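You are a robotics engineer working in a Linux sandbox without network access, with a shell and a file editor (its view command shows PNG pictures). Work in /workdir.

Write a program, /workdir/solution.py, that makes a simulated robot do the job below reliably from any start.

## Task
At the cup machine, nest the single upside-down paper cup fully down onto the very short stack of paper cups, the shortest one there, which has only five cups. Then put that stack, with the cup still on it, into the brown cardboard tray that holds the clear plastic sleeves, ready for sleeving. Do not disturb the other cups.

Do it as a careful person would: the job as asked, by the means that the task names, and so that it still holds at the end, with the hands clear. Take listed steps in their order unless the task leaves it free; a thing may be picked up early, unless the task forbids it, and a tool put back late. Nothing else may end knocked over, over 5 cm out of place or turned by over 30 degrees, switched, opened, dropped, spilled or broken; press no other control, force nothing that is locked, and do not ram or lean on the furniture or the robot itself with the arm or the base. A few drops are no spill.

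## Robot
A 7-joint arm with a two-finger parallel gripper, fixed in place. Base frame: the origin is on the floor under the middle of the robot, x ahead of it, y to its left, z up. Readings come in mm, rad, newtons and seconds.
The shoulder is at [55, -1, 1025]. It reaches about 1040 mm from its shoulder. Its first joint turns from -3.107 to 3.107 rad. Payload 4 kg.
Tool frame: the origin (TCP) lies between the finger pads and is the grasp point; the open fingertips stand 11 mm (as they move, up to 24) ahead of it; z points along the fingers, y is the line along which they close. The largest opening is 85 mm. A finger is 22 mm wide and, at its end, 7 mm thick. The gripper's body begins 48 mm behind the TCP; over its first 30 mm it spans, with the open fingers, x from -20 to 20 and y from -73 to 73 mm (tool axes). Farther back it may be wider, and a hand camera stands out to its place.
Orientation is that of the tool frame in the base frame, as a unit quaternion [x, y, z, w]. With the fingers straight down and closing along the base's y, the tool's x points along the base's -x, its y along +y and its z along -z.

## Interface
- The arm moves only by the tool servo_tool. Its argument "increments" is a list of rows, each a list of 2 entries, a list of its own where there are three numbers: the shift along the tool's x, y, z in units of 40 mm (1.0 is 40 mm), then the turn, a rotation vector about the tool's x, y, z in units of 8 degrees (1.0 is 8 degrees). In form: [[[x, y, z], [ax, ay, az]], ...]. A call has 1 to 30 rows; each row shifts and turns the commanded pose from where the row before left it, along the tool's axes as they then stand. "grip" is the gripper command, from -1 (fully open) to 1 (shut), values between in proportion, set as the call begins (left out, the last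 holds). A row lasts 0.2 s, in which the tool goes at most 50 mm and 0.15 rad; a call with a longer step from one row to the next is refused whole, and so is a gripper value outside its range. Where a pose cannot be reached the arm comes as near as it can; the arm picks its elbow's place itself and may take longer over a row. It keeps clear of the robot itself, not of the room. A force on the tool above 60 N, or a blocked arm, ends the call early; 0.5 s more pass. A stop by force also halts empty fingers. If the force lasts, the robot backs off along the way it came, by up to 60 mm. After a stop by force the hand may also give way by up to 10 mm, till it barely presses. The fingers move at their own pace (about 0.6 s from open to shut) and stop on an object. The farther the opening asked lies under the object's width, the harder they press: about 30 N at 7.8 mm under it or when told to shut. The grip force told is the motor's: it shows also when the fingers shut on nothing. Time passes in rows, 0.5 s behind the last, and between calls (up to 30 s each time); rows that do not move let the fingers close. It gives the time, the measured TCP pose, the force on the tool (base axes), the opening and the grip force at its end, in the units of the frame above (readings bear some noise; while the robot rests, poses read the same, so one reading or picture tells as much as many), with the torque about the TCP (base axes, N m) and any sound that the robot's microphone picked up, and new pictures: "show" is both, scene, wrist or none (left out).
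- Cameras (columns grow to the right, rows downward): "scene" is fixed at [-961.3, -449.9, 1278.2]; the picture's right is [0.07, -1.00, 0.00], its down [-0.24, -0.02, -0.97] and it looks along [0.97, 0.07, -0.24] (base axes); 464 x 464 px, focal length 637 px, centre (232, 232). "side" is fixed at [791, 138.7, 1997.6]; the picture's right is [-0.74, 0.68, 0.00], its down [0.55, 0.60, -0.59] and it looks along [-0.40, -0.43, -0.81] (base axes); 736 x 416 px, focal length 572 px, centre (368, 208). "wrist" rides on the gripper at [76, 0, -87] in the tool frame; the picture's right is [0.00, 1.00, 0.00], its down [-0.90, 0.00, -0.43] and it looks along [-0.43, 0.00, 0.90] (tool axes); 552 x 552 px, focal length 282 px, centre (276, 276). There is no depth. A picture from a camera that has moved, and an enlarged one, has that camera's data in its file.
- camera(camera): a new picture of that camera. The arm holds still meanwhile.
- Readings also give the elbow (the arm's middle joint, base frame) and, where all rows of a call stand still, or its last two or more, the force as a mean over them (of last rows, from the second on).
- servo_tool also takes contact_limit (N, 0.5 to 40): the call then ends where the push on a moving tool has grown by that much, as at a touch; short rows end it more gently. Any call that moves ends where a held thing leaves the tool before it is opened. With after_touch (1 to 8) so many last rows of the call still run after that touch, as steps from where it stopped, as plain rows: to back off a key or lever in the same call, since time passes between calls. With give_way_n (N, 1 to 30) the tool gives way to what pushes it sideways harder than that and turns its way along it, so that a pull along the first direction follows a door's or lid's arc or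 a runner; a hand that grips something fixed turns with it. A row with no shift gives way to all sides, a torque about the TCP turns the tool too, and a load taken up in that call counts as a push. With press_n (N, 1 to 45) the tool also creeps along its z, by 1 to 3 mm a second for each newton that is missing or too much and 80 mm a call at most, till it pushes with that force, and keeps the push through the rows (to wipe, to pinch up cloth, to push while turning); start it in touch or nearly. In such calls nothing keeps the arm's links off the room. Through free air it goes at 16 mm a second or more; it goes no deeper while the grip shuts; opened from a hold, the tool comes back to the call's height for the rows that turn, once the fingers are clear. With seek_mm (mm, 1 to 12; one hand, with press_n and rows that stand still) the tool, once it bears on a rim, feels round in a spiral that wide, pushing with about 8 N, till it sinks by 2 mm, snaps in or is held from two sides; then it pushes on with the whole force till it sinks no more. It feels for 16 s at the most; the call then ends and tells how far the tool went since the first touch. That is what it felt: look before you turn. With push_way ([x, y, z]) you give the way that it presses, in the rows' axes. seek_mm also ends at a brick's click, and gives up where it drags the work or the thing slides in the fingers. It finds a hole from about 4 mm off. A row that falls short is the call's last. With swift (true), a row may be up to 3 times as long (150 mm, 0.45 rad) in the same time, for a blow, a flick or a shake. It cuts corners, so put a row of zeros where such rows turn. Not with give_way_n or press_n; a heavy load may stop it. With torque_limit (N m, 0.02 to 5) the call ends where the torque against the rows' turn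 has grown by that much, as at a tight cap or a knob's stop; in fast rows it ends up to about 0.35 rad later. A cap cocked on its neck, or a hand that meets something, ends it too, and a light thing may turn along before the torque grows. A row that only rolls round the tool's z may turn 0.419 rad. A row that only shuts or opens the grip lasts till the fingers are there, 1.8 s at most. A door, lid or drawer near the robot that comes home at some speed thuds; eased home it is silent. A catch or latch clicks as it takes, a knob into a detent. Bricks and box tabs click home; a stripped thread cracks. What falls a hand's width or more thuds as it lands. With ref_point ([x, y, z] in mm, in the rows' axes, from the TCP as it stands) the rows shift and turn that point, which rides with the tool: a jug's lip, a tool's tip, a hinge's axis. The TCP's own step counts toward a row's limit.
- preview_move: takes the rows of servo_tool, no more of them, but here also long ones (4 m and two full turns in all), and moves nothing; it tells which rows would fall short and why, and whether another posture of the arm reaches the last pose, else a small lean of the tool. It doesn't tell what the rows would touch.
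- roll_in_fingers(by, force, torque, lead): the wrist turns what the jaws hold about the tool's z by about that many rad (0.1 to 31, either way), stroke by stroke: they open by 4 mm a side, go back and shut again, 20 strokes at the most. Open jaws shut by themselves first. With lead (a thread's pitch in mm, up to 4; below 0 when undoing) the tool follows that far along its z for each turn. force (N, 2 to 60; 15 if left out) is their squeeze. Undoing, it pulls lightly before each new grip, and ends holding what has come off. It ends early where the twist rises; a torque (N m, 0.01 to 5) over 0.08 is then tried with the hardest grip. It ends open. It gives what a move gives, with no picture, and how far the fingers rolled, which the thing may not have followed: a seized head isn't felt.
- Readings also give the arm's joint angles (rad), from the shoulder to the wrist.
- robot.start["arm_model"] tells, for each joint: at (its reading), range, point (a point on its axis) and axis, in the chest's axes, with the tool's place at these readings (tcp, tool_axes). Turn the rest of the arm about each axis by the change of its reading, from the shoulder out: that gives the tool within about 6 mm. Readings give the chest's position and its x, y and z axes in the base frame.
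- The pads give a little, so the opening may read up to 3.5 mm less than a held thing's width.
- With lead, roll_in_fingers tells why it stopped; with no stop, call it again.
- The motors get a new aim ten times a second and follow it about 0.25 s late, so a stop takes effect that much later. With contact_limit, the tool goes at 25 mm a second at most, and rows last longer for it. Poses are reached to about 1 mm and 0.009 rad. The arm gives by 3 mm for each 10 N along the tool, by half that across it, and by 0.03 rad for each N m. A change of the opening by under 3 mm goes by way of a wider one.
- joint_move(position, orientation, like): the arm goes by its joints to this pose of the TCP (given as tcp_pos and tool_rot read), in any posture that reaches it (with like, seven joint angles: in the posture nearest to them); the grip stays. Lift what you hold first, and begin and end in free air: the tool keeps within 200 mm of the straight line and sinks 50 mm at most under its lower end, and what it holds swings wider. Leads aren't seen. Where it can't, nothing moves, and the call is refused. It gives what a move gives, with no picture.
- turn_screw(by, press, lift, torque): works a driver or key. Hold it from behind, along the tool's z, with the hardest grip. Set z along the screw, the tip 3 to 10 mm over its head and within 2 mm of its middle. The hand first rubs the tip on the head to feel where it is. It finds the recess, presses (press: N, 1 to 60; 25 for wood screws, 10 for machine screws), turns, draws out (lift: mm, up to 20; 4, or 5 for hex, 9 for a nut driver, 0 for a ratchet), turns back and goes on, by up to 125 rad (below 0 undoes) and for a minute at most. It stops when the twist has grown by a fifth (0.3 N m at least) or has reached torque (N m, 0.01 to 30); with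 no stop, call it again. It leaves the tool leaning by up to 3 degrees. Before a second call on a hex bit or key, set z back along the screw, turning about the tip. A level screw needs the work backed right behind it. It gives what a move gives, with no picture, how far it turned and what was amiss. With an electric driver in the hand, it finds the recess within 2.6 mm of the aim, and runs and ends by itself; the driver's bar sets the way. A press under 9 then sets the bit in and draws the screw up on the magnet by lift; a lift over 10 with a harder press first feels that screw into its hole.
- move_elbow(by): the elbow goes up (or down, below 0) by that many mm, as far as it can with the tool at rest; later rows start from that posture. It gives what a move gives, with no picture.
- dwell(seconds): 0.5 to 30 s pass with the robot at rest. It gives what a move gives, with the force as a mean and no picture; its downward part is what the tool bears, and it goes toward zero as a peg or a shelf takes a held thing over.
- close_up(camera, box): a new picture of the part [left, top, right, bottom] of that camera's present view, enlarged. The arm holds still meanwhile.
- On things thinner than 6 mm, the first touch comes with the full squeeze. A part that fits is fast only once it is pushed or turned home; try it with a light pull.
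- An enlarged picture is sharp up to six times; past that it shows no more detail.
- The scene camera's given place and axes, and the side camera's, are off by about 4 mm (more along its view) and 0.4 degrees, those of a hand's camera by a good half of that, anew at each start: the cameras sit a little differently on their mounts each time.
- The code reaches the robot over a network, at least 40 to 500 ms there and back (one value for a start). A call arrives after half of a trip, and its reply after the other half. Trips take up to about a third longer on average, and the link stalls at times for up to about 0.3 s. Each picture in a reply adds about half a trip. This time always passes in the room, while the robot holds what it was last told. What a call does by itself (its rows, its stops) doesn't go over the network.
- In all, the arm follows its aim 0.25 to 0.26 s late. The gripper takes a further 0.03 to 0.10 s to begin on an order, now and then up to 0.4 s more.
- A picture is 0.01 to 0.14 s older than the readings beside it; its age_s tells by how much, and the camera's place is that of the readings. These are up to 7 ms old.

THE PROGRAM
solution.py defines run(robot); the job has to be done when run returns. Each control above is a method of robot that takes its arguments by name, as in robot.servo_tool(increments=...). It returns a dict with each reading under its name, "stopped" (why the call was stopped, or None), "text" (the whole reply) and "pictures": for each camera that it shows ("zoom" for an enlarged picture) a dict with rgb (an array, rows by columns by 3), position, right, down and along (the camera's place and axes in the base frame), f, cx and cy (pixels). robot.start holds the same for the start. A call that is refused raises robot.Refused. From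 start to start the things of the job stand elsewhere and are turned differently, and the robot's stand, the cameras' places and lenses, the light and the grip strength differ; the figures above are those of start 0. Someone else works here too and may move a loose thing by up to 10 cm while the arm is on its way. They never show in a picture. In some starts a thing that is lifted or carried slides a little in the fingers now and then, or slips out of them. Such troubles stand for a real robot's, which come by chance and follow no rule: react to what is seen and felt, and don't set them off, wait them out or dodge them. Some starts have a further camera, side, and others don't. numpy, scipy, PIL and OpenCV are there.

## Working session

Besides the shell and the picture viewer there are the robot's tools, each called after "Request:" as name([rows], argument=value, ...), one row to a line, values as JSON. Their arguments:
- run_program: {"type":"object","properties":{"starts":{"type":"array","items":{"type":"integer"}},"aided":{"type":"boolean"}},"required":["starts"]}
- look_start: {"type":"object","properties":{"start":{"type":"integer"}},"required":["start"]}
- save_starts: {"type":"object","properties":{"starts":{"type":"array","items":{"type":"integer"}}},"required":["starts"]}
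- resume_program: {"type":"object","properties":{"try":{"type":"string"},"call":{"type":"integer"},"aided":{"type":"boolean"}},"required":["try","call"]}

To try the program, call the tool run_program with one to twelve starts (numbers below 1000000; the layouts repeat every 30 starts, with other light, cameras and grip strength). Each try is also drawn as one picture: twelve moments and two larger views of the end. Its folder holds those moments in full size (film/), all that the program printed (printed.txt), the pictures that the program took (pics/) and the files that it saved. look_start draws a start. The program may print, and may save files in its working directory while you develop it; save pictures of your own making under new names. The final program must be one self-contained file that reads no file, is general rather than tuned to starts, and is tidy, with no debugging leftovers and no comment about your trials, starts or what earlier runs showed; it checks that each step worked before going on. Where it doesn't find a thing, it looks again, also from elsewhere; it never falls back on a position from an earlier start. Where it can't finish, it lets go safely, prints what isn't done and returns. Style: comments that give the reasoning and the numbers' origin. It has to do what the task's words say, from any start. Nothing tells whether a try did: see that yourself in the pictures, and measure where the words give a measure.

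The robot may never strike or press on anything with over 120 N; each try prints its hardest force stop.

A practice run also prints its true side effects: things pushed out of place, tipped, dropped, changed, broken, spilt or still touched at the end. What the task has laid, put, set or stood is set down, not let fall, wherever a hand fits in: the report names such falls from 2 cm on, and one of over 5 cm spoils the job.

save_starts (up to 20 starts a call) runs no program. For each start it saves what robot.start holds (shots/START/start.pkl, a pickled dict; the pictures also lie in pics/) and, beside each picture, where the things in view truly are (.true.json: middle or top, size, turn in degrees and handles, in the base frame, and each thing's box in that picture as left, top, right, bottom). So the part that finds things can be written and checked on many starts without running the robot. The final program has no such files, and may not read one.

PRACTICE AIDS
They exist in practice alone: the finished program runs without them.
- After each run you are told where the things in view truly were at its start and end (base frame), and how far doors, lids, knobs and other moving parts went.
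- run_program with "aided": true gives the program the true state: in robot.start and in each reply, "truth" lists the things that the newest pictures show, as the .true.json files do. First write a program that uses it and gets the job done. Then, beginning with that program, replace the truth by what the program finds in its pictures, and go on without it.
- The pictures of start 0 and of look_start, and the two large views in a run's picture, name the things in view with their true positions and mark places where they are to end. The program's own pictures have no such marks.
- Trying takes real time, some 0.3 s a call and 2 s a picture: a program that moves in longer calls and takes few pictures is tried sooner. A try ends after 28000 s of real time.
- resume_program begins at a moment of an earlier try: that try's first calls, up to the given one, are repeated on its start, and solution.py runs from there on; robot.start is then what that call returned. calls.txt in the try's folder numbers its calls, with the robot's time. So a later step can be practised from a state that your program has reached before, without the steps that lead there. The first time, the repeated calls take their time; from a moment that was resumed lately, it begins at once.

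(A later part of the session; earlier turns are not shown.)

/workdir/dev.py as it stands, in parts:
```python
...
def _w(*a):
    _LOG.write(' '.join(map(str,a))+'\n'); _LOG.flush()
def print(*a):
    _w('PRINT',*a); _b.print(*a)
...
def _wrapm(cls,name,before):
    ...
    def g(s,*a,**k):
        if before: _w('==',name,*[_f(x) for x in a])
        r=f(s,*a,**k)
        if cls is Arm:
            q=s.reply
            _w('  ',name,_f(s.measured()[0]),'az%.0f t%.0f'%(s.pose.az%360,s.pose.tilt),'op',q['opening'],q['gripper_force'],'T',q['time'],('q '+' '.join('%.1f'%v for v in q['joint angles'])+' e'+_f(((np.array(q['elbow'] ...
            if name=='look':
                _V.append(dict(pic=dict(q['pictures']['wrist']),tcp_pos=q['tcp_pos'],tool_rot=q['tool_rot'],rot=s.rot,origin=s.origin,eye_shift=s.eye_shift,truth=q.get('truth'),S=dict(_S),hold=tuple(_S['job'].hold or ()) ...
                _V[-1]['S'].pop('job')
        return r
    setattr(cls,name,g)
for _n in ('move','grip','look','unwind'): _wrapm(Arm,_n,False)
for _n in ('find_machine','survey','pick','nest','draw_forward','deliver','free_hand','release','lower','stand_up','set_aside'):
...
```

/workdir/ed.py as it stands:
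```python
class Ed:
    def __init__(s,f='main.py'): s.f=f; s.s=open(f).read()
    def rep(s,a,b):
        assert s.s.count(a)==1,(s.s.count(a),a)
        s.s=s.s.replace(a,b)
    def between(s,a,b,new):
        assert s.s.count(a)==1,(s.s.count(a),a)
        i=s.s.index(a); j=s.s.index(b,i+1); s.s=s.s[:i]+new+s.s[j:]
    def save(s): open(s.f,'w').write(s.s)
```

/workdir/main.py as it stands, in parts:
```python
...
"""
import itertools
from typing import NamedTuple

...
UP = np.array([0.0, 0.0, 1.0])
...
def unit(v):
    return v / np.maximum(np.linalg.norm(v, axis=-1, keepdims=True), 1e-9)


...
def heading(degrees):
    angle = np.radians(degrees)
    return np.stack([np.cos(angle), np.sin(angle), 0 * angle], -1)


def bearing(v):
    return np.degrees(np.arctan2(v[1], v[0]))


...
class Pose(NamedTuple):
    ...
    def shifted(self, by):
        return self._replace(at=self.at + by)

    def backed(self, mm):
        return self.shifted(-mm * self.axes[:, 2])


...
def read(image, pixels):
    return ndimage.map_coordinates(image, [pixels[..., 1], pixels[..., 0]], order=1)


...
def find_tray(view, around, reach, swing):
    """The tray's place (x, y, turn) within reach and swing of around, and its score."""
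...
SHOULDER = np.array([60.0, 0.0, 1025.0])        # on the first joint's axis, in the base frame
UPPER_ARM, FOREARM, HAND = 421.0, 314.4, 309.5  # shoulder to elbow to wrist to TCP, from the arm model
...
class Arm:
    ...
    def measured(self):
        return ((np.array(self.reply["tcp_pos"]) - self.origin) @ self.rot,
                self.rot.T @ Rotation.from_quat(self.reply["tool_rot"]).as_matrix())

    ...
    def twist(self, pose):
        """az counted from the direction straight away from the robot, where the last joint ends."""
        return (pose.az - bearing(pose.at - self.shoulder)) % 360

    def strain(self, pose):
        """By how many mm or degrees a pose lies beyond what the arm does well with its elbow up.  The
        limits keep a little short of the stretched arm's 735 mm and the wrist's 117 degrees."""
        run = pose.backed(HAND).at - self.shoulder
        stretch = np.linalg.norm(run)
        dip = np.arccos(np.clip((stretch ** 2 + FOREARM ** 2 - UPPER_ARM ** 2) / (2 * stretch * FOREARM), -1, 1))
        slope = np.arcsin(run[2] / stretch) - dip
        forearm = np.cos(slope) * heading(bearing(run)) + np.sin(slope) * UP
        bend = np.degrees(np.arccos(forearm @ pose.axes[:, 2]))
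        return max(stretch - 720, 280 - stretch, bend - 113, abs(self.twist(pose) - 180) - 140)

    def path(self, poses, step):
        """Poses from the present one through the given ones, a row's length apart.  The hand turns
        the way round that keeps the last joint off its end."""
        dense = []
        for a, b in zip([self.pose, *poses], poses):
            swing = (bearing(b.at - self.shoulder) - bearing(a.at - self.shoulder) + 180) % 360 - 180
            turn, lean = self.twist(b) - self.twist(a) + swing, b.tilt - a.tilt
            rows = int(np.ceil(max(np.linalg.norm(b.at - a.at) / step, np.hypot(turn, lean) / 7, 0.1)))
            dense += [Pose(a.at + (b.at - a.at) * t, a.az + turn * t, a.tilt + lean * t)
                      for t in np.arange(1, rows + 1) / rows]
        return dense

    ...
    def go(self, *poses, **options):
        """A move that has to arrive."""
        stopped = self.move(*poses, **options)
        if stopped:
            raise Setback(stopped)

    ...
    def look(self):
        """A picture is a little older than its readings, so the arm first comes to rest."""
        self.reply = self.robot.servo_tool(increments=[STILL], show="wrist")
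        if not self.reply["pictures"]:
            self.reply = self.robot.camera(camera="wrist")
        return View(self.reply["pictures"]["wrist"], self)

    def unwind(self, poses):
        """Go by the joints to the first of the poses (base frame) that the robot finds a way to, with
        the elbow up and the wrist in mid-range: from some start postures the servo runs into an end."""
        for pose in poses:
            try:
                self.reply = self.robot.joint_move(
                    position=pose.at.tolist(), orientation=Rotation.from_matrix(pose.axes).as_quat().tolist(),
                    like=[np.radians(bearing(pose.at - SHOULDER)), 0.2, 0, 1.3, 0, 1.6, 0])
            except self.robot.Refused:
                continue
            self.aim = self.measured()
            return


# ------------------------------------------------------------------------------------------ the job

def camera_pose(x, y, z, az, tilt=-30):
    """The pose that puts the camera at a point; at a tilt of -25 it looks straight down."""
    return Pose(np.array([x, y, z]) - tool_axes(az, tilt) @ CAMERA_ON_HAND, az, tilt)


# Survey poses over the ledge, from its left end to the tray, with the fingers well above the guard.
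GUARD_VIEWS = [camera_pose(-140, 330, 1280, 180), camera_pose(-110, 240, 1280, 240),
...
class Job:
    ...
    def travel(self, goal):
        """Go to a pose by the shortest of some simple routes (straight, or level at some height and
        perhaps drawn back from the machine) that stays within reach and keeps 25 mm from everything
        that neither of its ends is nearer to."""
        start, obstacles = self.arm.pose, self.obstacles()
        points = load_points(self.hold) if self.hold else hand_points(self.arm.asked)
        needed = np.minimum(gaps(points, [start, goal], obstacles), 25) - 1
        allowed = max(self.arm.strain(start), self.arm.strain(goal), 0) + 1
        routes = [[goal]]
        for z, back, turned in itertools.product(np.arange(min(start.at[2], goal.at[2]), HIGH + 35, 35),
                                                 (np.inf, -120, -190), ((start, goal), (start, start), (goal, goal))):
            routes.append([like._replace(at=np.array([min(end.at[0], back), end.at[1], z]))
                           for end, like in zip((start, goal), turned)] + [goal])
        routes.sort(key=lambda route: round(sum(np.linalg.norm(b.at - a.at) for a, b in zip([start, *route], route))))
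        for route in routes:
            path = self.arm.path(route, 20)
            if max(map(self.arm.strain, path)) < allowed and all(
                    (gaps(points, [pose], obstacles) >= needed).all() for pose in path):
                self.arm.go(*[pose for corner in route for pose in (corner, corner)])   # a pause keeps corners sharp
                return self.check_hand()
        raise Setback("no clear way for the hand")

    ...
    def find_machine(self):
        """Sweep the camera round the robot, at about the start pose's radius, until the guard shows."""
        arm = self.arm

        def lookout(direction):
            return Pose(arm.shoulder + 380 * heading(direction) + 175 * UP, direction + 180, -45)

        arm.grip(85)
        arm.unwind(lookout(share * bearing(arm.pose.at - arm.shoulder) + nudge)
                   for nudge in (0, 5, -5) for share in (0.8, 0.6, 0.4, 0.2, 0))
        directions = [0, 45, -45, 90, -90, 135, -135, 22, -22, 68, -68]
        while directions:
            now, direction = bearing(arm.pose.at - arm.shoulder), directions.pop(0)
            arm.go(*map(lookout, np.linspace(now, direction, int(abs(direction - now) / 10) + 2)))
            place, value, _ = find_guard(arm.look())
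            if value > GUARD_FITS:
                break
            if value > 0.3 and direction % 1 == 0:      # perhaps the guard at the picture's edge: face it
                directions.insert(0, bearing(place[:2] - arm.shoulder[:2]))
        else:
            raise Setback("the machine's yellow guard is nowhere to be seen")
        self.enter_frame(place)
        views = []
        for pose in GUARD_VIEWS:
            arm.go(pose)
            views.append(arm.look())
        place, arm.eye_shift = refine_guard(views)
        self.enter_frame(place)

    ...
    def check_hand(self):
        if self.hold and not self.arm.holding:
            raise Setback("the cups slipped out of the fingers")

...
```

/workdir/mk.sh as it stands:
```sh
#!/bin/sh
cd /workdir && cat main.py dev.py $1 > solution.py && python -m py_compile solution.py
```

```bash
cd /workdir && python - <<'E'
from ed import Ed
e=Ed()
e.between('    def strain(self, pose):','    def path(self','''    def raised_elbow(self, pose):
        """Where the elbow is for this pose when it is as high as it can be."""
        run = pose.backed(HAND).at - self.shoulder
        stretch = np.linalg.norm(run)
        spread = np.arccos(np.clip((stretch ** 2 + UPPER_ARM ** 2 - FOREARM ** 2) / (2 * stretch * UPPER_ARM), -1, 1))
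        slope = np.arcsin(run[2] / stretch) + spread
        return self.shoulder + UPPER_ARM * (np.cos(slope) * heading(bearing(run)) + np.sin(slope) * UP)

    def strain(self, pose):
        """By how many mm or degrees a pose lies beyond what the arm does well with its elbow up.  The
        limits keep a little short of the stretched arm's 735 mm and the wrist's 117 degrees."""
        wrist = pose.backed(HAND).at
        stretch = np.linalg.norm(wrist - self.shoulder)
        bend = np.degrees(np.arccos(unit(wrist - self.raised_elbow(pose)) @ pose.axes[:, 2]))
        return max(stretch - 720, 280 - stretch, bend - 113, abs(self.twist(pose) - 180) - 140)

''')
e.between('    def unwind(self, poses):','# ------------------------------------------------------------------------------------------ the job','''    # The servo lets the elbow wander, most of all while the upper arm stands upright, and in the end
    # a joint runs into its stop.  These two bring it back.

    def raise_elbow(self):
        sag = self.raised_elbow(self.pose)[2] - self.reply["elbow"][2]
        if sag > 30:
            with contextlib.suppress(self.robot.Refused):
                self.reply = self.robot.move_elbow(by=float(sag))

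    def swing(self, pose):
        """Go through free air by the joints, to a posture with the elbow up and the wrist in
        mid-range; tells whether the robot found a way."""
        at, axes = self.origin + self.rot @ pose.at, self.rot @ pose.axes
        like = [np.radians(bearing(at - SHOULDER)), 0.2, 0, 1.3, 0, 1.6, np.radians(self.twist(pose) - 180)]
        try:
            self.reply = self.robot.joint_move(position=at.tolist(), like=like,
                                               orientation=Rotation.from_matrix(axes).as_quat().tolist())
        except self.robot.Refused:
            return False
        self.aim = self.measured()
        return not self.reply["stopped"]


''')
e.rep("import itertools\n","import contextlib\nimport itertools\n")
e.rep('''                self.arm.go(*[pose for corner in route for pose in (corner, corner)])   # a pause keeps corners sharp
                return self.check_hand()
''','''                for corner in route:
                    self.arm.go(corner)
                    self.check_hand()
                    self.arm.raise_elbow()
                return
''')
e.rep('''        arm.unwind(lookout(share * bearing(arm.pose.at - arm.shoulder) + nudge)
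                   for nudge in (0, 5, -5) for share in (0.8, 0.6, 0.4, 0.2, 0))
''','''        now = bearing(arm.pose.at - arm.shoulder)
        for nudge, share in itertools.product((0, 5, -5), (0.5, 0.75, 0.25, 0)):
            if arm.swing(lookout(share * now + nudge)):     # out of the start posture, whatever it is
                break
''')
e.rep('''            arm.go(*map(lookout, np.linspace(now, direction, int(abs(direction - now) / 10) + 2)))
''','''            if not arm.swing(lookout(direction)):
                arm.go(*map(lookout, np.linspace(now, direction, int(abs(direction - now) / 10) + 2)))
''')
e.rep('''        views = []
        for pose in GUARD_VIEWS:
''','''        arm.swing(GUARD_VIEWS[0])
        views = []
        for pose in GUARD_VIEWS:
''')
e.rep('''        views = []
        for pose in LEDGE_VIEWS:
            self.travel(pose.shifted(shift))
            views.append(self.arm.look())
        self.tray, value = find_tray(views[-1], np.append(views[-1].eye[:2] + (80, 0), 0), 150, 28)
''','''        self.travel(LEDGE_VIEWS[0].shifted(shift))
        views = []
        for pose in LEDGE_VIEWS:
            if not self.arm.swing(pose.shifted(shift)):
                self.travel(pose.shifted(shift))
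            views.append(self.arm.look())
        self.tray, value = find_tray(views[2], np.append(views[2].eye[:2] + (80, 0), 0), 150, 28)
''')
e.between('# Survey poses over','HIGH =','''# Looking poses, with the fingers well above the guard.  The survey of the ledge begins in the middle,
# where there is most room for a change of posture; its third pose is over the tray's end.
GUARD_VIEWS = [camera_pose(-140, 330, 1280, 180), camera_pose(-110, 240, 1280, 240),
               camera_pose(-110, 150, 1280, 120)]
LEDGE_VIEWS = [camera_pose(x, y, 1280, 180)
               for x, y in ((-180, -60), (-120, -220), (-190, -370), (-100, 130), (-140, 330))]
''')
e.save()
e=Ed('dev.py')
e.rep("if name in('move','unwind')","if name in('move','swing','raise_elbow')")
e.rep("('move','grip','look','unwind')","('move','grip','look','swing','raise_elbow')")
e.rep("        r=f(s,*a,**k)\n        if cls is Arm:","        r0=getattr(s,'reply',None); r=f(s,*a,**k)\n        if name=='swing' and not r: _w('   swing REFUSED')\n        if cls is Arm and s.reply is not r0:")
e.save()
E
./mk.sh; cat > qs.py <<'E'
import glob,re,numpy as np,sys
for f in sorted(glob.glob(f'runs/{sys.argv[1]}*/log.txt')):
    t=open(f).read()
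    Q=np.array([list(map(float,m.group(1).split()))+list(map(float,m.group(2).split())) for m in re.finditer(r' q ([-0-9. ]+) e\[(.*?)\]',t)])
    F=[float(m.group(1)) for m in re.finditer(r' op [0-9.]+ (-?[0-9.]+) T',t)]
    fo=[float(m.group(1)) for m in re.finditer(r'fit_outline .*,([0-9.]+)\)',t)]
    g=[float(m.group(1)) for m in re.finditer(r'find_guard .*\],([0-9.]+),',t)]
    tr=[float(m.group(1)) for m in re.finditer(r'find_tray .*\],([0-9.]+)\)',t)]
    print(f[5:-8],'q',abs(Q[:,:7]).max(0),'ez',Q[:,9].min(),'ref',t.count('REFUSED'),'elb',t.count('raise_elbow'),'F',max(F),'fit',min(fo),'g',g[:-3],min(g[-3:]),'tray',min(tr),max(tr),'tops',re.findall(r'find_tops <(\d+)',t),'low',t.count('== lower'))
E
```

```text
(no output)
```

Request:
run_program(starts=[58,61,62,63,64,65,66,67,68,69], aided=true)

```text
start 58: the program ran to its end; ended at 180 s after 80 calls; force stops 0; side effects: none; picture: runs/018_start58/film.png
truly, at the start (base frame, mm): paper cup stack middle [482.0, -359.0, 970.0], turned 27.0 degrees; cardboard tray middle [58.0, -612.0, 784.0], turned -135.0 degrees; top cup middle [639.0, -87.0, 947.0], turned 85.0 degrees; top cup middle [289.0, -314.0, 872.0], turned 61.0 degrees; paper cup stack middle [639.0, -87.0, 895.0], turned 85.0 degrees; top cup middle [252.0, -353.0, 876.0], turned -105.0 degrees; paper cup stack middle [291.0, -314.0, 821.0], turned 61.0 degrees; top cup middle [431.0, -219.0, 775.0], turned -135.0 degrees; top cup middle [681.0, 31.0, 956.0], turned -106.0 degrees; deck start button middle [509.0, -434.0, 955.0], slid to -0.0 (shut 0.0, open 3.0); top cup middle [265.0, -410.0, 880.0], turned -135.0 degrees; paper cup stack middle [254.0, -353.0, 823.0], turned -105.0 degrees; top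 cup middle [587.0, 113.0, 876.0], turned -160.0 degrees; top cup middle [308.0, -440.0, 880.0], turned 135.0 degrees; top cup middle [506.0, 180.0, 876.0], turned 66.0 degrees; paper cup stack middle [681.0, 31.0, 903.0], turned -106.0 degrees
truly, at the end (base frame, mm): paper cup stack middle [63.0, -634.0, 797.0], turned 36.0 degrees; cardboard tray middle [58.0, -612.0, 784.0], turned -135.0 degrees; top cup middle [639.0, -87.0, 947.0], turned 85.0 degrees; top cup middle [681.0, 31.0, 956.0], turned -106.0 degrees; paper cup stack middle [639.0, -87.0, 895.0], turned 85.0 degrees; paper cup stack middle [681.0, 31.0, 903.0], turned -106.0 degrees; top cup middle [587.0, 113.0, 876.0], turned -160.0 degrees; top cup middle [506.0, 180.0, 876.0], turned 66.0 degrees; counted cup stack middle [587.0, 113.0, 823.0], turned -160.0 degrees; paper cup stack middle [639.0, -87.0, 809.0], turned 85.0 degrees; paper cup stack middle [682.0, 32.0, 813.0], turned -106.0 degrees; counted cup stack middle [506.0, 180.0, 823.0], turned 66.0 degrees; top cup middle [569.0, 251.0, 876.0], turned 133.0 degrees; top cup middle [431.0, 248.0, 876.0], turned -135.0 degrees; counted cup stack middle [569.0, 251.0, 823.0], turned 133.0 degrees; counted cup stack middle [431.0, 248.0, 823.0], turned -135.0 degrees
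truly, parts that move: deck start button slides from 0 (shut) to 3 (open) mm: -0 at the start, -0 to -0 on the way, -0 at the end; deck stop button slides from 0 (shut) to 3 (open) mm: -0 at the start, -0 to -0 on the way, -0 at the end; mould carousel turns from 0 (shut) to 360 (open) degrees: 0 at the start, 0 to 0 on the way, 0 at the end
Done: the cup is nested on the short stack, and the stack stands in the tray.

start 61: the program ran to its end; ended at 175 s after 80 calls; force stops 0; side effects: none; picture: runs/018_start61/film.png
truly, at the start (base frame, mm): paper cup stack middle [517.0, -394.0, 970.0], turned 27.0 degrees; cardboard tray middle [93.0, -648.0, 784.0], turned -135.0 degrees; top cup middle [674.0, -122.0, 947.0], turned 85.0 degrees; top cup middle [324.0, -349.0, 872.0], turned 61.0 degrees; paper cup stack middle [674.0, -122.0, 895.0], turned 85.0 degrees; top cup middle [467.0, -254.0, 775.0], turned -135.0 degrees; top cup middle [288.0, -389.0, 876.0], turned -105.0 degrees; paper cup stack middle [326.0, -349.0, 821.0], turned 61.0 degrees; top cup middle [716.0, -5.0, 956.0], turned -106.0 degrees; top cup middle [622.0, 78.0, 876.0], turned -160.0 degrees; top cup middle [541.0, 145.0, 876.0], turned 66.0 degrees; paper cup stack middle [717.0, -4.0, 903.0], turned -106.0 degrees; paper cup stack middle [289.0, -388.0, 823.0], turned -105.0 degrees; deck start button middle [544.0, -469.0, 955.0], slid to -0.0 (shut 0.0, open 3.0); top cup middle [301.0, -446.0, 880.0], turned -135.0 degrees; paper cup stack middle [674.0, -122.0, 809.0], turned 85.0 degrees
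truly, at the end (base frame, mm): paper cup stack middle [95.0, -666.0, 797.0], turned 37.0 degrees; cardboard tray middle [93.0, -648.0, 784.0], turned -135.0 degrees; top cup middle [674.0, -122.0, 947.0], turned 85.0 degrees; top cup middle [716.0, -5.0, 956.0], turned -106.0 degrees; paper cup stack middle [674.0, -122.0, 895.0], turned 85.0 degrees; paper cup stack middle [717.0, -4.0, 903.0], turned -106.0 degrees; top cup middle [622.0, 78.0, 876.0], turned -160.0 degrees; top cup middle [541.0, 145.0, 876.0], turned 66.0 degrees; counted cup stack middle [622.0, 78.0, 823.0], turned -160.0 degrees; paper cup stack middle [674.0, -122.0, 809.0], turned 85.0 degrees; paper cup stack middle [717.0, -4.0, 813.0], turned -106.0 degrees; counted cup stack middle [541.0, 145.0, 823.0], turned 66.0 degrees; top cup middle [605.0, 216.0, 876.0], turned 133.0 degrees; top cup middle [467.0, 212.0, 876.0], turned -135.0 degrees; counted cup stack middle [605.0, 216.0, 823.0], turned 133.0 degrees; counted cup stack middle [467.0, 212.0, 823.0], turned -135.0 degrees
truly, parts that move: deck start button slides from 0 (shut) to 3 (open) mm: -0 at the start, -0 to -0 on the way, -0 at the end; deck stop button slides from 0 (shut) to 3 (open) mm: -0 at the start, -0 to -0 on the way, -0 at the end; main switch turns from 0 (shut) to 90 (open) degrees: 90 at the start, 90 to 90 on the way, 90 at the end; heater switch turns from 0 (shut) to 60 (open) degrees: 0 at the start, 0 to 0 on the way, 0 at the end; mould carousel turns from 0 (shut) to 360 (open) degrees: 0 at the start, 0 to 0 on the way, 0 at the end
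Done: the cup is nested on the short stack, and the stack stands in the tray.

start 62: the program ran to its end; ended at 157 s after 78 calls; force stops 0; side effects: none; picture: runs/018_start62/film.png
truly, at the start (base frame, mm): paper cup stack middle [675.0, 71.0, 970.0], turned -160.0 degrees; cardboard tray middle [524.0, -392.0, 784.0], turned -90.0 degrees; top cup middle [571.0, -146.0, 918.0], turned -35.0 degrees; top cup middle [478.0, -72.0, 876.0], turned -60.0 degrees; top cup middle [491.0, -174.0, 859.0], turned 179.0 degrees; top cup middle [528.0, -103.0, 880.0], turned -90.0 degrees; top cup middle [512.0, -221.0, 859.0], turned -141.0 degrees; top cup middle [642.0, -259.0, 968.0], turned 164.0 degrees; top cup middle [476.0, -18.0, 872.0], turned 106.0 degrees; cup shell stack middle [697.0, -358.0, 1180.0], turned -90.0 degrees; top cup middle [627.0, -114.0, 939.0], turned 60.0 degrees; paper cup stack middle [572.0, -147.0, 865.0], turned -35.0 degrees; paper cup stack middle [490.0, -174.0, 815.0], turned 179.0 degrees; top cup middle [579.0, -94.0, 880.0], turned 180.0 degrees; paper cup stack middle [479.0, -70.0, 823.0], turned -60.0 degrees; top cup middle [691.0, -241.0, 989.0], turned 133.0 degrees
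truly, at the end (base frame, mm): paper cup stack middle [539.0, -400.0, 797.0], turned -149.0 degrees; cardboard tray middle [524.0, -392.0, 784.0], turned -90.0 degrees; top cup middle [563.0, 390.0, 947.0], turned 130.0 degrees; top cup middle [510.0, 503.0, 956.0], turned -61.0 degrees; paper cup stack middle [563.0, 390.0, 895.0], turned 130.0 degrees; paper cup stack middle [510.0, 504.0, 903.0], turned -61.0 degrees; top cup middle [385.0, 495.0, 876.0], turned -115.0 degrees; top cup middle [280.0, 485.0, 876.0], turned 111.0 degrees; counted cup stack middle [385.0, 495.0, 823.0], turned -115.0 degrees; paper cup stack middle [563.0, 390.0, 809.0], turned 130.0 degrees; paper cup stack middle [510.0, 505.0, 813.0], turned -61.0 degrees; counted cup stack middle [280.0, 485.0, 823.0], turned 111.0 degrees; top cup middle [275.0, 580.0, 876.0], turned 178.0 degrees; top cup middle [180.0, 480.0, 876.0], turned -90.0 degrees; counted cup stack middle [180.0, 480.0, 823.0], turned -90.0 degrees; top cup middle [175.0, 570.0, 876.0], turned -23.0 degrees
truly, parts that move: deck start button slides from 0 (shut) to 3 (open) mm: -0 at the start, -0 to -0 on the way, -0 at the end; deck stop button slides from 0 (shut) to 3 (open) mm: -0 at the start, -0 to -0 on the way, -0 at the end; mould carousel turns from 0 (shut) to 360 (open) degrees: 0 at the start, 0 to 0 on the way, 0 at the end
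Done: the cup is nested on the short stack, and the stack stands in the tray.

start 63: the program ran to its end; ended at 182 s after 80 calls; force stops 0; side effects: none; picture: runs/018_start63/film.png
truly, at the start (base frame, mm): paper cup stack middle [660.0, 138.0, 970.0], turned -66.0 degrees; cardboard tray middle [524.0, -342.0, 784.0], turned -90.0 degrees; top cup middle [476.0, 32.0, 872.0], turned 106.0 degrees; top cup middle [478.0, -22.0, 876.0], turned -60.0 degrees; top cup middle [528.0, -53.0, 880.0], turned -90.0 degrees; paper cup stack middle [477.0, 34.0, 821.0], turned 106.0 degrees; paper cup stack middle [479.0, -20.0, 823.0], turned -60.0 degrees; top cup middle [571.0, -96.0, 918.0], turned -35.0 degrees; top cup middle [627.0, -64.0, 939.0], turned 60.0 degrees; top cup middle [579.0, -44.0, 880.0], turned 180.0 degrees; top cup middle [676.0, -46.0, 977.0], turned -123.0 degrees; top cup middle [491.0, -124.0, 859.0], turned 179.0 degrees; paper cup stack middle [529.0, -52.0, 825.0], turned -90.0 degrees; deck start button middle [717.0, 103.0, 955.0], slid to -0.0 (shut 0.0, open 3.0); paper cup stack middle [572.0, -97.0, 865.0], turned -35.0 degrees; paper cup stack middle [627.0, -65.0, 886.0], turned 60.0 degrees
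truly, at the end (base frame, mm): paper cup stack middle [539.0, -350.0, 797.0], turned -57.0 degrees; cardboard tray middle [524.0, -342.0, 784.0], turned -90.0 degrees; top cup middle [563.0, 440.0, 947.0], turned 130.0 degrees; top cup middle [510.0, 553.0, 956.0], turned -61.0 degrees; paper cup stack middle [563.0, 440.0, 895.0], turned 130.0 degrees; paper cup stack middle [510.0, 553.0, 903.0], turned -61.0 degrees; top cup middle [385.0, 545.0, 876.0], turned -115.0 degrees; top cup middle [280.0, 535.0, 876.0], turned 111.0 degrees; counted cup stack middle [385.0, 545.0, 823.0], turned -115.0 degrees; paper cup stack middle [563.0, 440.0, 809.0], turned 130.0 degrees; paper cup stack middle [510.0, 554.0, 813.0], turned -61.0 degrees; counted cup stack middle [280.0, 535.0, 823.0], turned 111.0 degrees; top cup middle [275.0, 630.0, 876.0], turned 178.0 degrees; top cup middle [180.0, 530.0, 876.0], turned -90.0 degrees; counted cup stack middle [275.0, 630.0, 823.0], turned 178.0 degrees; counted cup stack middle [180.0, 530.0, 823.0], turned -90.0 degrees
truly, parts that move: deck start button slides from 0 (shut) to 3 (open) mm: -0 at the start, -0 to -0 on the way, -0 at the end; deck stop button slides from 0 (shut) to 3 (open) mm: -0 at the start, -0 to -0 on the way, -0 at the end; main switch turns from 0 (shut) to 90 (open) degrees: 90 at the start, 90 to 90 on the way, 90 at the end; heater switch turns from 0 (shut) to 60 (open) degrees: 0 at the start, 0 to 0 on the way, 0 at the end; green start button slides from 0 (shut) to 4 (open) mm: -0 at the start, -0 to -0 on the way, -0 at the end; red stop button slides from 0 (shut) to 4 (open) mm: -0 at the start, -0 to -0 on the way, -0 at the end; mould carousel turns from 0 (shut) to 360 (open)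 degrees: 0 at the start, 0 to 0 on the way, 0 at the end
Done: the cup is nested on the short stack, and the stack stands in the tray.

start 64: the program ran to its end; ended at 169 s after 84 calls; force stops 0; side effects: none; picture: runs/018_start64/film.png
truly, at the start (base frame, mm): paper cup stack middle [513.0, -404.0, 970.0], turned 39.0 degrees; cardboard tray middle [93.0, -648.0, 784.0], turned -135.0 degrees; top cup middle [224.0, -470.0, 859.0], turned 134.0 degrees; main switch middle [-103.0, -745.0, 1310.0], turned to 90.0 degrees (shut 0.0, open 90.0); top cup middle [206.0, -518.0, 859.0], turned 174.0 degrees; top cup middle [288.0, -389.0, 876.0], turned -105.0 degrees; top cup middle [301.0, -507.0, 918.0], turned -80.0 degrees; top cup middle [301.0, -446.0, 880.0], turned -135.0 degrees; top cup middle [271.0, -637.0, 968.0], turned 119.0 degrees; paper cup stack middle [224.0, -470.0, 815.0], turned 134.0 degrees; paper cup stack middle [205.0, -518.0, 815.0], turned 174.0 degrees; cup shell stack middle [240.0, -746.0, 1180.0], turned -135.0 degrees; top cup middle [324.0, -349.0, 872.0], turned 61.0 degrees
truly, at the end (base frame, mm): paper cup stack middle [93.0, -665.0, 797.0], turned 47.0 degrees; cardboard tray middle [93.0, -648.0, 784.0], turned -135.0 degrees; top cup middle [674.0, -122.0, 947.0], turned 85.0 degrees; top cup middle [716.0, -5.0, 956.0], turned -106.0 degrees; paper cup stack middle [674.0, -122.0, 895.0], turned 85.0 degrees; paper cup stack middle [717.0, -4.0, 903.0], turned -106.0 degrees; top cup middle [622.0, 78.0, 876.0], turned -160.0 degrees; top cup middle [541.0, 145.0, 876.0], turned 66.0 degrees; counted cup stack middle [622.0, 78.0, 823.0], turned -160.0 degrees; paper cup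 stack middle [674.0, -122.0, 809.0], turned 85.0 degrees; paper cup stack middle [717.0, -4.0, 813.0], turned -106.0 degrees; counted cup stack middle [541.0, 145.0, 823.0], turned 66.0 degrees; top cup middle [467.0, 212.0, 876.0], turned -135.0 degrees; counted cup stack middle [467.0, 212.0, 823.0], turned -135.0 degrees
truly, parts that move: main switch turns from 0 (shut) to 90 (open) degrees: 90 at the start, 90 to 90 on the way, 90 at the end; deck stop button slides from 0 (shut) to 3 (open) mm: -0 at the start, -0 to -0 on the way, -0 at the end; deck start button slides from 0 (shut) to 3 (open) mm: -0 at the start, -0 to -0 on the way, -0 at the end; green start button slides from 0 (shut) to 4 (open) mm: -0 at the start, -0 to -0 on the way, -0 at the end; red stop button slides from 0 (shut) to 4 (open) mm: -0 at the start, -0 to -0 on the way, -0 at the end; mould carousel turns from 0 (shut) to 360 (open) degrees: 0 at the start, 0 to 0 on the way, 0 at the end
Done: the cup is nested on the short stack, and the stack stands in the tray.

start 65: the program ran to its end; ended at 179 s after 82 calls; force stops 0; side effects: none; picture: runs/018_start65/film.png
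truly, at the start (base frame, mm): paper cup stack middle [668.0, 70.0, 970.0], turned 72.0 degrees; cardboard tray middle [524.0, -392.0, 784.0], turned -90.0 degrees; top cup middle [491.0, -174.0, 859.0], turned 179.0 degrees; top cup middle [512.0, -221.0, 859.0], turned -141.0 degrees; top cup middle [478.0, -72.0, 876.0], turned -60.0 degrees; top cup middle [571.0, -146.0, 918.0], turned -35.0 degrees; top cup middle [642.0, -259.0, 968.0], turned 164.0 degrees; top cup middle [528.0, -103.0, 880.0], turned -90.0 degrees; paper cup stack middle [490.0, -174.0, 815.0], turned 179.0 degrees; cup shell stack middle [697.0, -358.0, 1180.0], turned -90.0 degrees; paper cup stack middle [512.0, -222.0, 815.0], turned -141.0 degrees
truly, at the end (base frame, mm): paper cup stack middle [541.0, -400.0, 797.0], turned 80.0 degrees; cardboard tray middle [523.0, -392.0, 784.0], turned -90.0 degrees; top cup middle [563.0, 390.0, 947.0], turned 130.0 degrees; top cup middle [510.0, 503.0, 956.0], turned -61.0 degrees; paper cup stack middle [563.0, 390.0, 895.0], turned 130.0 degrees; paper cup stack middle [510.0, 503.0, 903.0], turned -61.0 degrees; top cup middle [385.0, 495.0, 876.0], turned -115.0 degrees; top cup middle [280.0, 485.0, 876.0], turned 111.0 degrees; counted cup stack middle [385.0, 495.0, 823.0], turned -115.0 degrees; paper cup stack middle [563.0, 390.0, 809.0], turned 130.0 degrees; paper cup stack middle [510.0, 504.0, 813.0], turned -61.0 degrees; counted cup stack middle [280.0, 485.0, 823.0], turned 111.0 degrees; top cup middle [275.0, 580.0, 876.0], turned 178.0 degrees; top cup middle [180.0, 480.0, 876.0], turned -90.0 degrees; counted cup stack middle [275.0, 580.0, 823.0], turned 178.0 degrees; counted cup stack middle [180.0, 480.0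, 823.0], turned -90.0 degrees
truly, parts that move: deck start button slides from 0 (shut) to 3 (open) mm: -0 at the start, -0 to -0 on the way, -0 at the end; deck stop button slides from 0 (shut) to 3 (open) mm: -0 at the start, -0 to -0 on the way, -0 at the end; mould carousel turns from 0 (shut) to 360 (open) degrees: 0 at the start, 0 to 0 on the way, 0 at the end
Done: the cup is nested on the short stack, and the stack stands in the tray.

start 66: the program ran to its end; ended at 183 s after 87 calls; force stops 0; side effects: none; picture: runs/018_start66/film.png
truly, at the start (base frame, mm): paper cup stack middle [589.0, -395.0, 970.0], turned 27.0 degrees; cardboard tray middle [164.0, -648.0, 784.0], turned -135.0 degrees; main switch middle [-32.0, -745.0, 1310.0], turned to 90.0 degrees (shut 0.0, open 90.0); heater switch middle [-32.0, -746.0, 1395.0], turned to 0.0 degrees (shut 0.0, open 60.0); top cup middle [295.0, -470.0, 859.0], turned 134.0 degrees; top cup middle [277.0, -518.0, 859.0], turned 174.0 degrees
truly, at the end (base frame, mm): paper cup stack middle [168.0, -664.0, 797.0], turned 37.0 degrees; cardboard tray middle [164.0, -648.0, 784.0], turned -135.0 degrees; top cup middle [745.0, -122.0, 947.0], turned 85.0 degrees; top cup middle [787.0, -5.0, 956.0], turned -106.0 degrees; paper cup stack middle [745.0, -122.0, 895.0], turned 85.0 degrees; paper cup stack middle [787.0, -4.0, 903.0], turned -106.0 degrees; top cup middle [693.0, 78.0, 876.0], turned -160.0 degrees; top cup middle [612.0, 145.0, 876.0], turned 66.0 degrees; counted cup stack middle [693.0, 78.0, 823.0], turned -160.0 degrees; paper cup stack middle [745.0, -122.0, 809.0], turned 85.0 degrees; paper cup stack middle [788.0, -4.0, 813.0],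 turned -106.0 degrees; counted cup stack middle [612.0, 145.0, 823.0], turned 66.0 degrees; top cup middle [675.0, 216.0, 876.0], turned 133.0 degrees; top cup middle [537.0, 212.0, 876.0], turned -135.0 degrees; counted cup stack middle [675.0, 216.0, 823.0], turned 133.0 degrees; counted cup stack middle [537.0, 212.0, 823.0], turned -135.0 degrees
truly, parts that move: main switch turns from 0 (shut) to 90 (open) degrees: 90 at the start, 90 to 90 on the way, 90 at the end; heater switch turns from 0 (shut) to 60 (open) degrees: 0 at the start, 0 to 0 on the way, 0 at the end; deck start button slides from 0 (shut) to 3 (open) mm: -0 at the start, -0 to -0 on the way, -0 at the end; deck stop button slides from 0 (shut) to 3 (open) mm: -0 at the start, -0 to -0 on the way, -0 at the end; red stop button slides from 0 (shut) to 4 (open) mm: -0 at the start, -0 to -0 on the way, -0 at the end; speed dial turns from 0 (shut) to 180 (open) degrees: 90 at the start, 90 to 90 on the way, 90 at the end; mould carousel turns from 0 (shut) to 360 (open) degrees: 0 at the start, 0 to 0 on the way, 0 at the end
Done: the cup is nested on the short stack, and the stack stands in the tray.

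start 67: the program ran to its end; ended at 152 s after 78 calls; force stops 0; side effects: none; picture: runs/018_start67/film.png
truly, at the start (base frame, mm): paper cup stack middle [552.0, -376.0, 970.0], turned -9.0 degrees; cardboard tray middle [128.0, -612.0, 784.0], turned -135.0 degrees; top cup middle [359.0, -314.0, 872.0], turned 61.0 degrees; top cup middle [323.0, -353.0, 876.0], turned -105.0 degrees; top cup middle [336.0, -410.0, 880.0], turned -135.0 degrees; top cup middle [398.0, -488.0, 939.0], turned 15.0 degrees; top cup middle [445.0, -510.0, 977.0], turned -168.0 degrees; paper cup stack middle [361.0, -314.0, 821.0], turned 61.0 degrees; top cup middle [336.0, -472.0, 918.0], turned -80.0 degrees; top cup middle [379.0, -441.0, 880.0], turned 135.0 degrees; deck start button middle [580.0, -434.0, 955.0], slid to -0.0 (shut 0.0, open 3.0); paper cup stack middle [325.0, -353.0, 823.0], turned -105.0 degrees; paper cup stack middle [446.0, -510.0, 924.0], turned -168.0 degrees; paper cup stack middle [398.0, -489.0, 886.0], turned 15.0 degrees; paper cup stack middle [337.0, -410.0, 825.0], turned -135.0 degrees; top cup middle [450.0, -562.0, 993.0], turned 92.0 degrees
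truly, at the end (base frame, mm): paper cup stack middle [130.0, -629.0, 796.0], turned 5.0 degrees; cardboard tray middle [128.0, -612.0, 784.0], turned -135.0 degrees; top cup middle [709.0, -87.0, 947.0], turned 85.0 degrees; top cup middle [752.0, 30.0, 956.0], turned -106.0 degrees; paper cup stack middle [710.0, -87.0, 895.0], turned 85.0 degrees; paper cup stack middle [752.0, 31.0, 903.0], turned -106.0 degrees; top cup middle [658.0, 113.0, 876.0], turned -160.0 degrees; top cup middle [576.0, 180.0, 876.0], turned 66.0 degrees; counted cup stack middle [658.0, 113.0, 823.0], turned -160.0 degrees; paper cup stack middle [710.0, -87.0, 809.0], turned 85.0 degrees; paper cup stack middle [753.0, 32.0, 813.0], turned -106.0 degrees; counted cup stack middle [576.0, 180.0, 823.0], turned 66.0 degrees; top cup middle [640.0, 251.0, 876.0], turned 133.0 degrees; top cup middle [502.0, 247.0, 876.0], turned -135.0 degrees; counted cup stack middle [640.0, 251.0, 823.0], turned 133.0 degrees; counted cup stack middle [502.0, 247.0, 823.0], turned -135.0 degrees
truly, parts that move: deck start button slides from 0 (shut) to 3 (open) mm: -0 at the start, -0 to -0 on the way, -0 at the end; deck stop button slides from 0 (shut) to 3 (open) mm: -0 at the start, -0 to -0 on the way, -0 at the end; main switch turns from 0 (shut) to 90 (open) degrees: 90 at the start, 90 to 90 on the way, 90 at the end; heater switch turns from 0 (shut) to 60 (open) degrees: 0 at the start, 0 to 0 on the way, 0 at the end; green start button slides from 0 (shut) to 4 (open) mm: -0 at the start, -0 to -0 on the way, -0 at the end; mould carousel turns from 0 (shut) to 360 (open) degrees: 0 at the start, 0 to 0 on the way, 0 at the end
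Done: the cup is nested on the short stack, and the stack stands in the tray.

start 68: the program ran to its end; ended at 159 s after 82 calls; force stops 0; side effects: none; picture: runs/018_start68/film.png
truly, at the start (base frame, mm): paper cup stack middle [524.0, -401.0, 970.0], turned -141.0 degrees; cardboard tray middle [93.0, -648.0, 784.0], turned -135.0 degrees; top cup middle [324.0, -349.0, 872.0], turned 61.0 degrees; top cup middle [288.0, -389.0, 876.0], turned -105.0 degrees; paper cup stack middle [326.0, -349.0, 821.0], turned 61.0 degrees; top cup middle [301.0, -446.0, 880.0], turned -135.0 degrees; deck start button middle [544.0, -469.0, 955.0], slid to -0.0 (shut 0.0, open 3.0); paper cup stack middle [289.0, -388.0, 823.0], turned -105.0 degrees; top cup middle [343.0, -476.0, 880.0], turned 135.0 degrees; top cup middle [363.0, -524.0, 939.0], turned 15.0 degrees; top cup middle [467.0, -254.0, 775.0], turned -135.0 degrees; top cup middle [674.0, -122.0, 947.0], turned 85.0 degrees; top cup middle [410.0, -546.0, 977.0], turned -168.0 degrees; top cup middle [301.0, -507.0, 918.0], turned -80.0 degrees; paper cup stack middle [389.0, -447.0, 817.0], turned 8.0 degrees; paper cup stack middle [302.0, -445.0, 825.0], turned -135.0 degrees
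truly, at the end (base frame, mm): paper cup stack middle [96.0, -663.0, 797.0], turned -132.0 degrees; cardboard tray middle [93.0, -648.0, 784.0], turned -135.0 degrees; top cup middle [674.0, -122.0, 947.0], turned 85.0 degrees; top cup middle [716.0, -5.0, 956.0], turned -106.0 degrees; paper cup stack middle [674.0, -122.0, 895.0], turned 85.0 degrees; paper cup stack middle [717.0, -4.0, 903.0], turned -106.0 degrees; top cup middle [622.0, 78.0, 876.0], turned -160.0 degrees; top cup middle [541.0, 145.0, 876.0], turned 66.0 degrees; counted cup stack middle [622.0, 78.0, 823.0], turned -160.0 degrees; paper cup stack middle [674.0, -122.0, 809.0], turned 85.0 degrees; paper cup stack middle [717.0, -4.0, 813.0], turned -106.0 degrees; counted cup stack middle [541.0, 145.0, 823.0], turned 66.0 degrees; top cup middle [605.0, 216.0, 876.0], turned 133.0 degrees; top cup middle [467.0, 212.0, 876.0], turned -135.0 degrees; counted cup stack middle [605.0, 216.0, 823.0], turned 133.0 degrees; counted cup stack middle [467.0, 212.0, 823.0], turned -135.0 degrees
truly, parts that move: deck start button slides from 0 (shut) to 3 (open) mm: -0 at the start, -0 to -0 on the way, -0 at the end; deck stop button slides from 0 (shut) to 3 (open) mm: -0 at the start, -0 to -0 on the way, -0 at the end; main switch turns from 0 (shut) to 90 (open) degrees: 90 at the start, 90 to 90 on the way, 90 at the end; heater switch turns from 0 (shut) to 60 (open) degrees: 0 at the start, 0 to 0 on the way, 0 at the end; green start button slides from 0 (shut) to 4 (open) mm: -0 at the start, -0 to -0 on the way, -0 at the end; red stop button slides from 0 (shut) to 4 (open) mm: -0 at the start, -0 to -0 on the way, -0 at the end; mould carousel turns from 0 (shut) to 360 (open) degrees: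 0 at the start, 0 to 0 on the way, 0 at the end; speed dial turns from 0 (shut) to 180 (open) degrees: 90 at the start, 90 to 90 on the way, 90 at the end
Done: the cup is nested on the short stack, and the stack stands in the tray.

start 69: the program ran to its end; ended at 157 s after 84 calls; force stops 0; side effects: none; picture: runs/018_start69/film.png
truly, at the start (base frame, mm): paper cup stack middle [492.0, -393.0, 970.0], turned -136.0 degrees; cardboard tray middle [58.0, -612.0, 784.0], turned -135.0 degrees; top cup middle [289.0, -314.0, 872.0], turned 61.0 degrees; top cup middle [639.0, -87.0, 947.0], turned 85.0 degrees; top cup middle [252.0, -353.0, 876.0], turned -105.0 degrees; paper cup stack middle [291.0, -314.0, 821.0], turned 61.0 degrees; paper cup stack middle [639.0, -87.0, 895.0], turned 85.0 degrees; top cup middle [431.0, -219.0, 775.0], turned -135.0 degrees; deck start button middle [509.0, -434.0, 955.0], slid to -0.0 (shut 0.0, open 3.0); top cup middle [265.0, -410.0, 880.0], turned -135.0 degrees; paper cup stack middle [254.0, -353.0, 823.0], turned -105.0 degrees; top cup middle [681.0, 31.0, 956.0], turned -106.0 degrees; top cup middle [308.0, -440.0, 880.0], turned 135.0 degrees; top cup middle [327.0, -488.0, 939.0], turned 15.0 degrees; top cup middle [375.0, -510.0, 977.0], turned -168.0 degrees; top cup middle [265.0, -472.0, 918.0], turned -80.0 degrees
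truly, at the end (base frame, mm): paper cup stack middle [60.0, -629.0, 797.0], turned -126.0 degrees; cardboard tray middle [58.0, -612.0, 784.0], turned -135.0 degrees; top cup middle [639.0, -87.0, 947.0], turned 85.0 degrees; top cup middle [681.0, 31.0, 956.0], turned -106.0 degrees; paper cup stack middle [639.0, -87.0, 895.0], turned 85.0 degrees; paper cup stack middle [681.0, 31.0, 903.0], turned -106.0 degrees; top cup middle [587.0, 113.0, 876.0], turned -160.0 degrees; top cup middle [506.0, 180.0, 876.0], turned 66.0 degrees; counted cup stack middle [587.0, 113.0, 823.0], turned -160.0 degrees; paper cup stack middle [639.0, -87.0, 809.0], turned 85.0 degrees; paper cup stack middle [682.0, 32.0, 813.0], turned -106.0 degrees; counted cup stack middle [506.0, 180.0, 823.0], turned 66.0 degrees; top cup middle [569.0, 251.0, 876.0], turned 133.0 degrees; top cup middle [431.0, 248.0, 876.0], turned -135.0 degrees; counted cup stack middle [569.0, 251.0, 823.0], turned 133.0 degrees; counted cup stack middle [431.0, 248.0, 823.0], turned -135.0 degrees
truly, parts that move: deck start button slides from 0 (shut) to 3 (open) mm: -0 at the start, -0 to -0 on the way, -0 at the end; deck stop button slides from 0 (shut) to 3 (open) mm: -0 at the start, -0 to -0 on the way, -0 at the end; main switch turns from 0 (shut) to 90 (open) degrees: 90 at the start, 90 to 90 on the way, 90 at the end; heater switch turns from 0 (shut) to 60 (open) degrees: 0 at the start, 0 to 0 on the way, 0 at the end
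Done: the cup is nested on the short stack, and the stack stands in the tray.
```

```bash
cd /workdir && python qs.py 018 2>&1 | tail -40
```

```text
018_start58 q [2.3 1.1 0.7 2.2 0.8 1.7 2.1] ez 1234.0 ref 1 elb 1 F 26.3 fit 0.56 g [0.48, 0.73] 0.69 tray 0.35 0.69 tops ['21', '18'] low 2
018_start61 q [2.3 1.1 0.8 2.1 0.7 1.8 1.9] ez 1215.0 ref 0 elb 0 F 25.4 fit 0.61 g [0.44, 0.77] 0.7 tray 0.3 0.7 tops ['21', '18'] low 2
018_start62 q [1.5 1.  0.7 2.1 0.8 1.7 2. ] ez 1246.0 ref 0 elb 1 F 29.6 fit 0.56 g [0.62] 0.7 tray 0.29 0.59 tops ['20', '18'] low 2
018_start63 q [1.7 1.1 0.8 2.1 0.9 1.8 2. ] ez 1225.0 ref 1 elb 2 F 22.0 fit 0.51 g [0.57] 0.69 tray 0.37 0.68 tops ['20', '18'] low 2
018_start64 q [2.1 1.  0.8 2.1 0.7 1.9 1.7] ez 1261.0 ref 0 elb 0 F 23.6 fit 0.55 g [0.45, 0.79] 0.69 tray 0.41 0.67 tops ['20', '18'] low 2
018_start65 q [1.6 1.1 0.7 2.1 0.9 1.7 2.2] ez 1223.0 ref 1 elb 1 F 31.3 fit 0.53 g [0.6] 0.64 tray 0.31 0.66 tops ['20', '18'] low 2
018_start66 q [2.2 1.  1.  2.1 0.9 1.8 1.9] ez 1239.0 ref 0 elb 1 F 26.0 fit 0.64 g [0.49, 0.74] 0.67 tray 0.27 0.51 tops ['20', '17'] low 2
018_start67 q [2.3 0.9 1.1 2.2 0.8 1.9 1.7] ez 1280.0 ref 0 elb 1 F 20.8 fit 0.54 g [0.54] 0.7 tray 0.39 0.63 tops ['21', '18'] low 2
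018_start68 q [2.2 1.1 0.8 2.1 0.7 1.8 1.9] ez 1229.0 ref 0 elb 0 F 27.5 fit 0.61 g [0.42, 0.74] 0.62 tray 0.27 0.63 tops ['20', '17'] low 2
018_start69 q [2.2 1.  0.7 2.2 0.9 1.7 2.1] ez 1248.0 ref 2 elb 1 F 19.9 fit 0.6 g [0.48, 0.76] 0.69 tray 0.33 0.68 tops ['21', '18'] low 2
```

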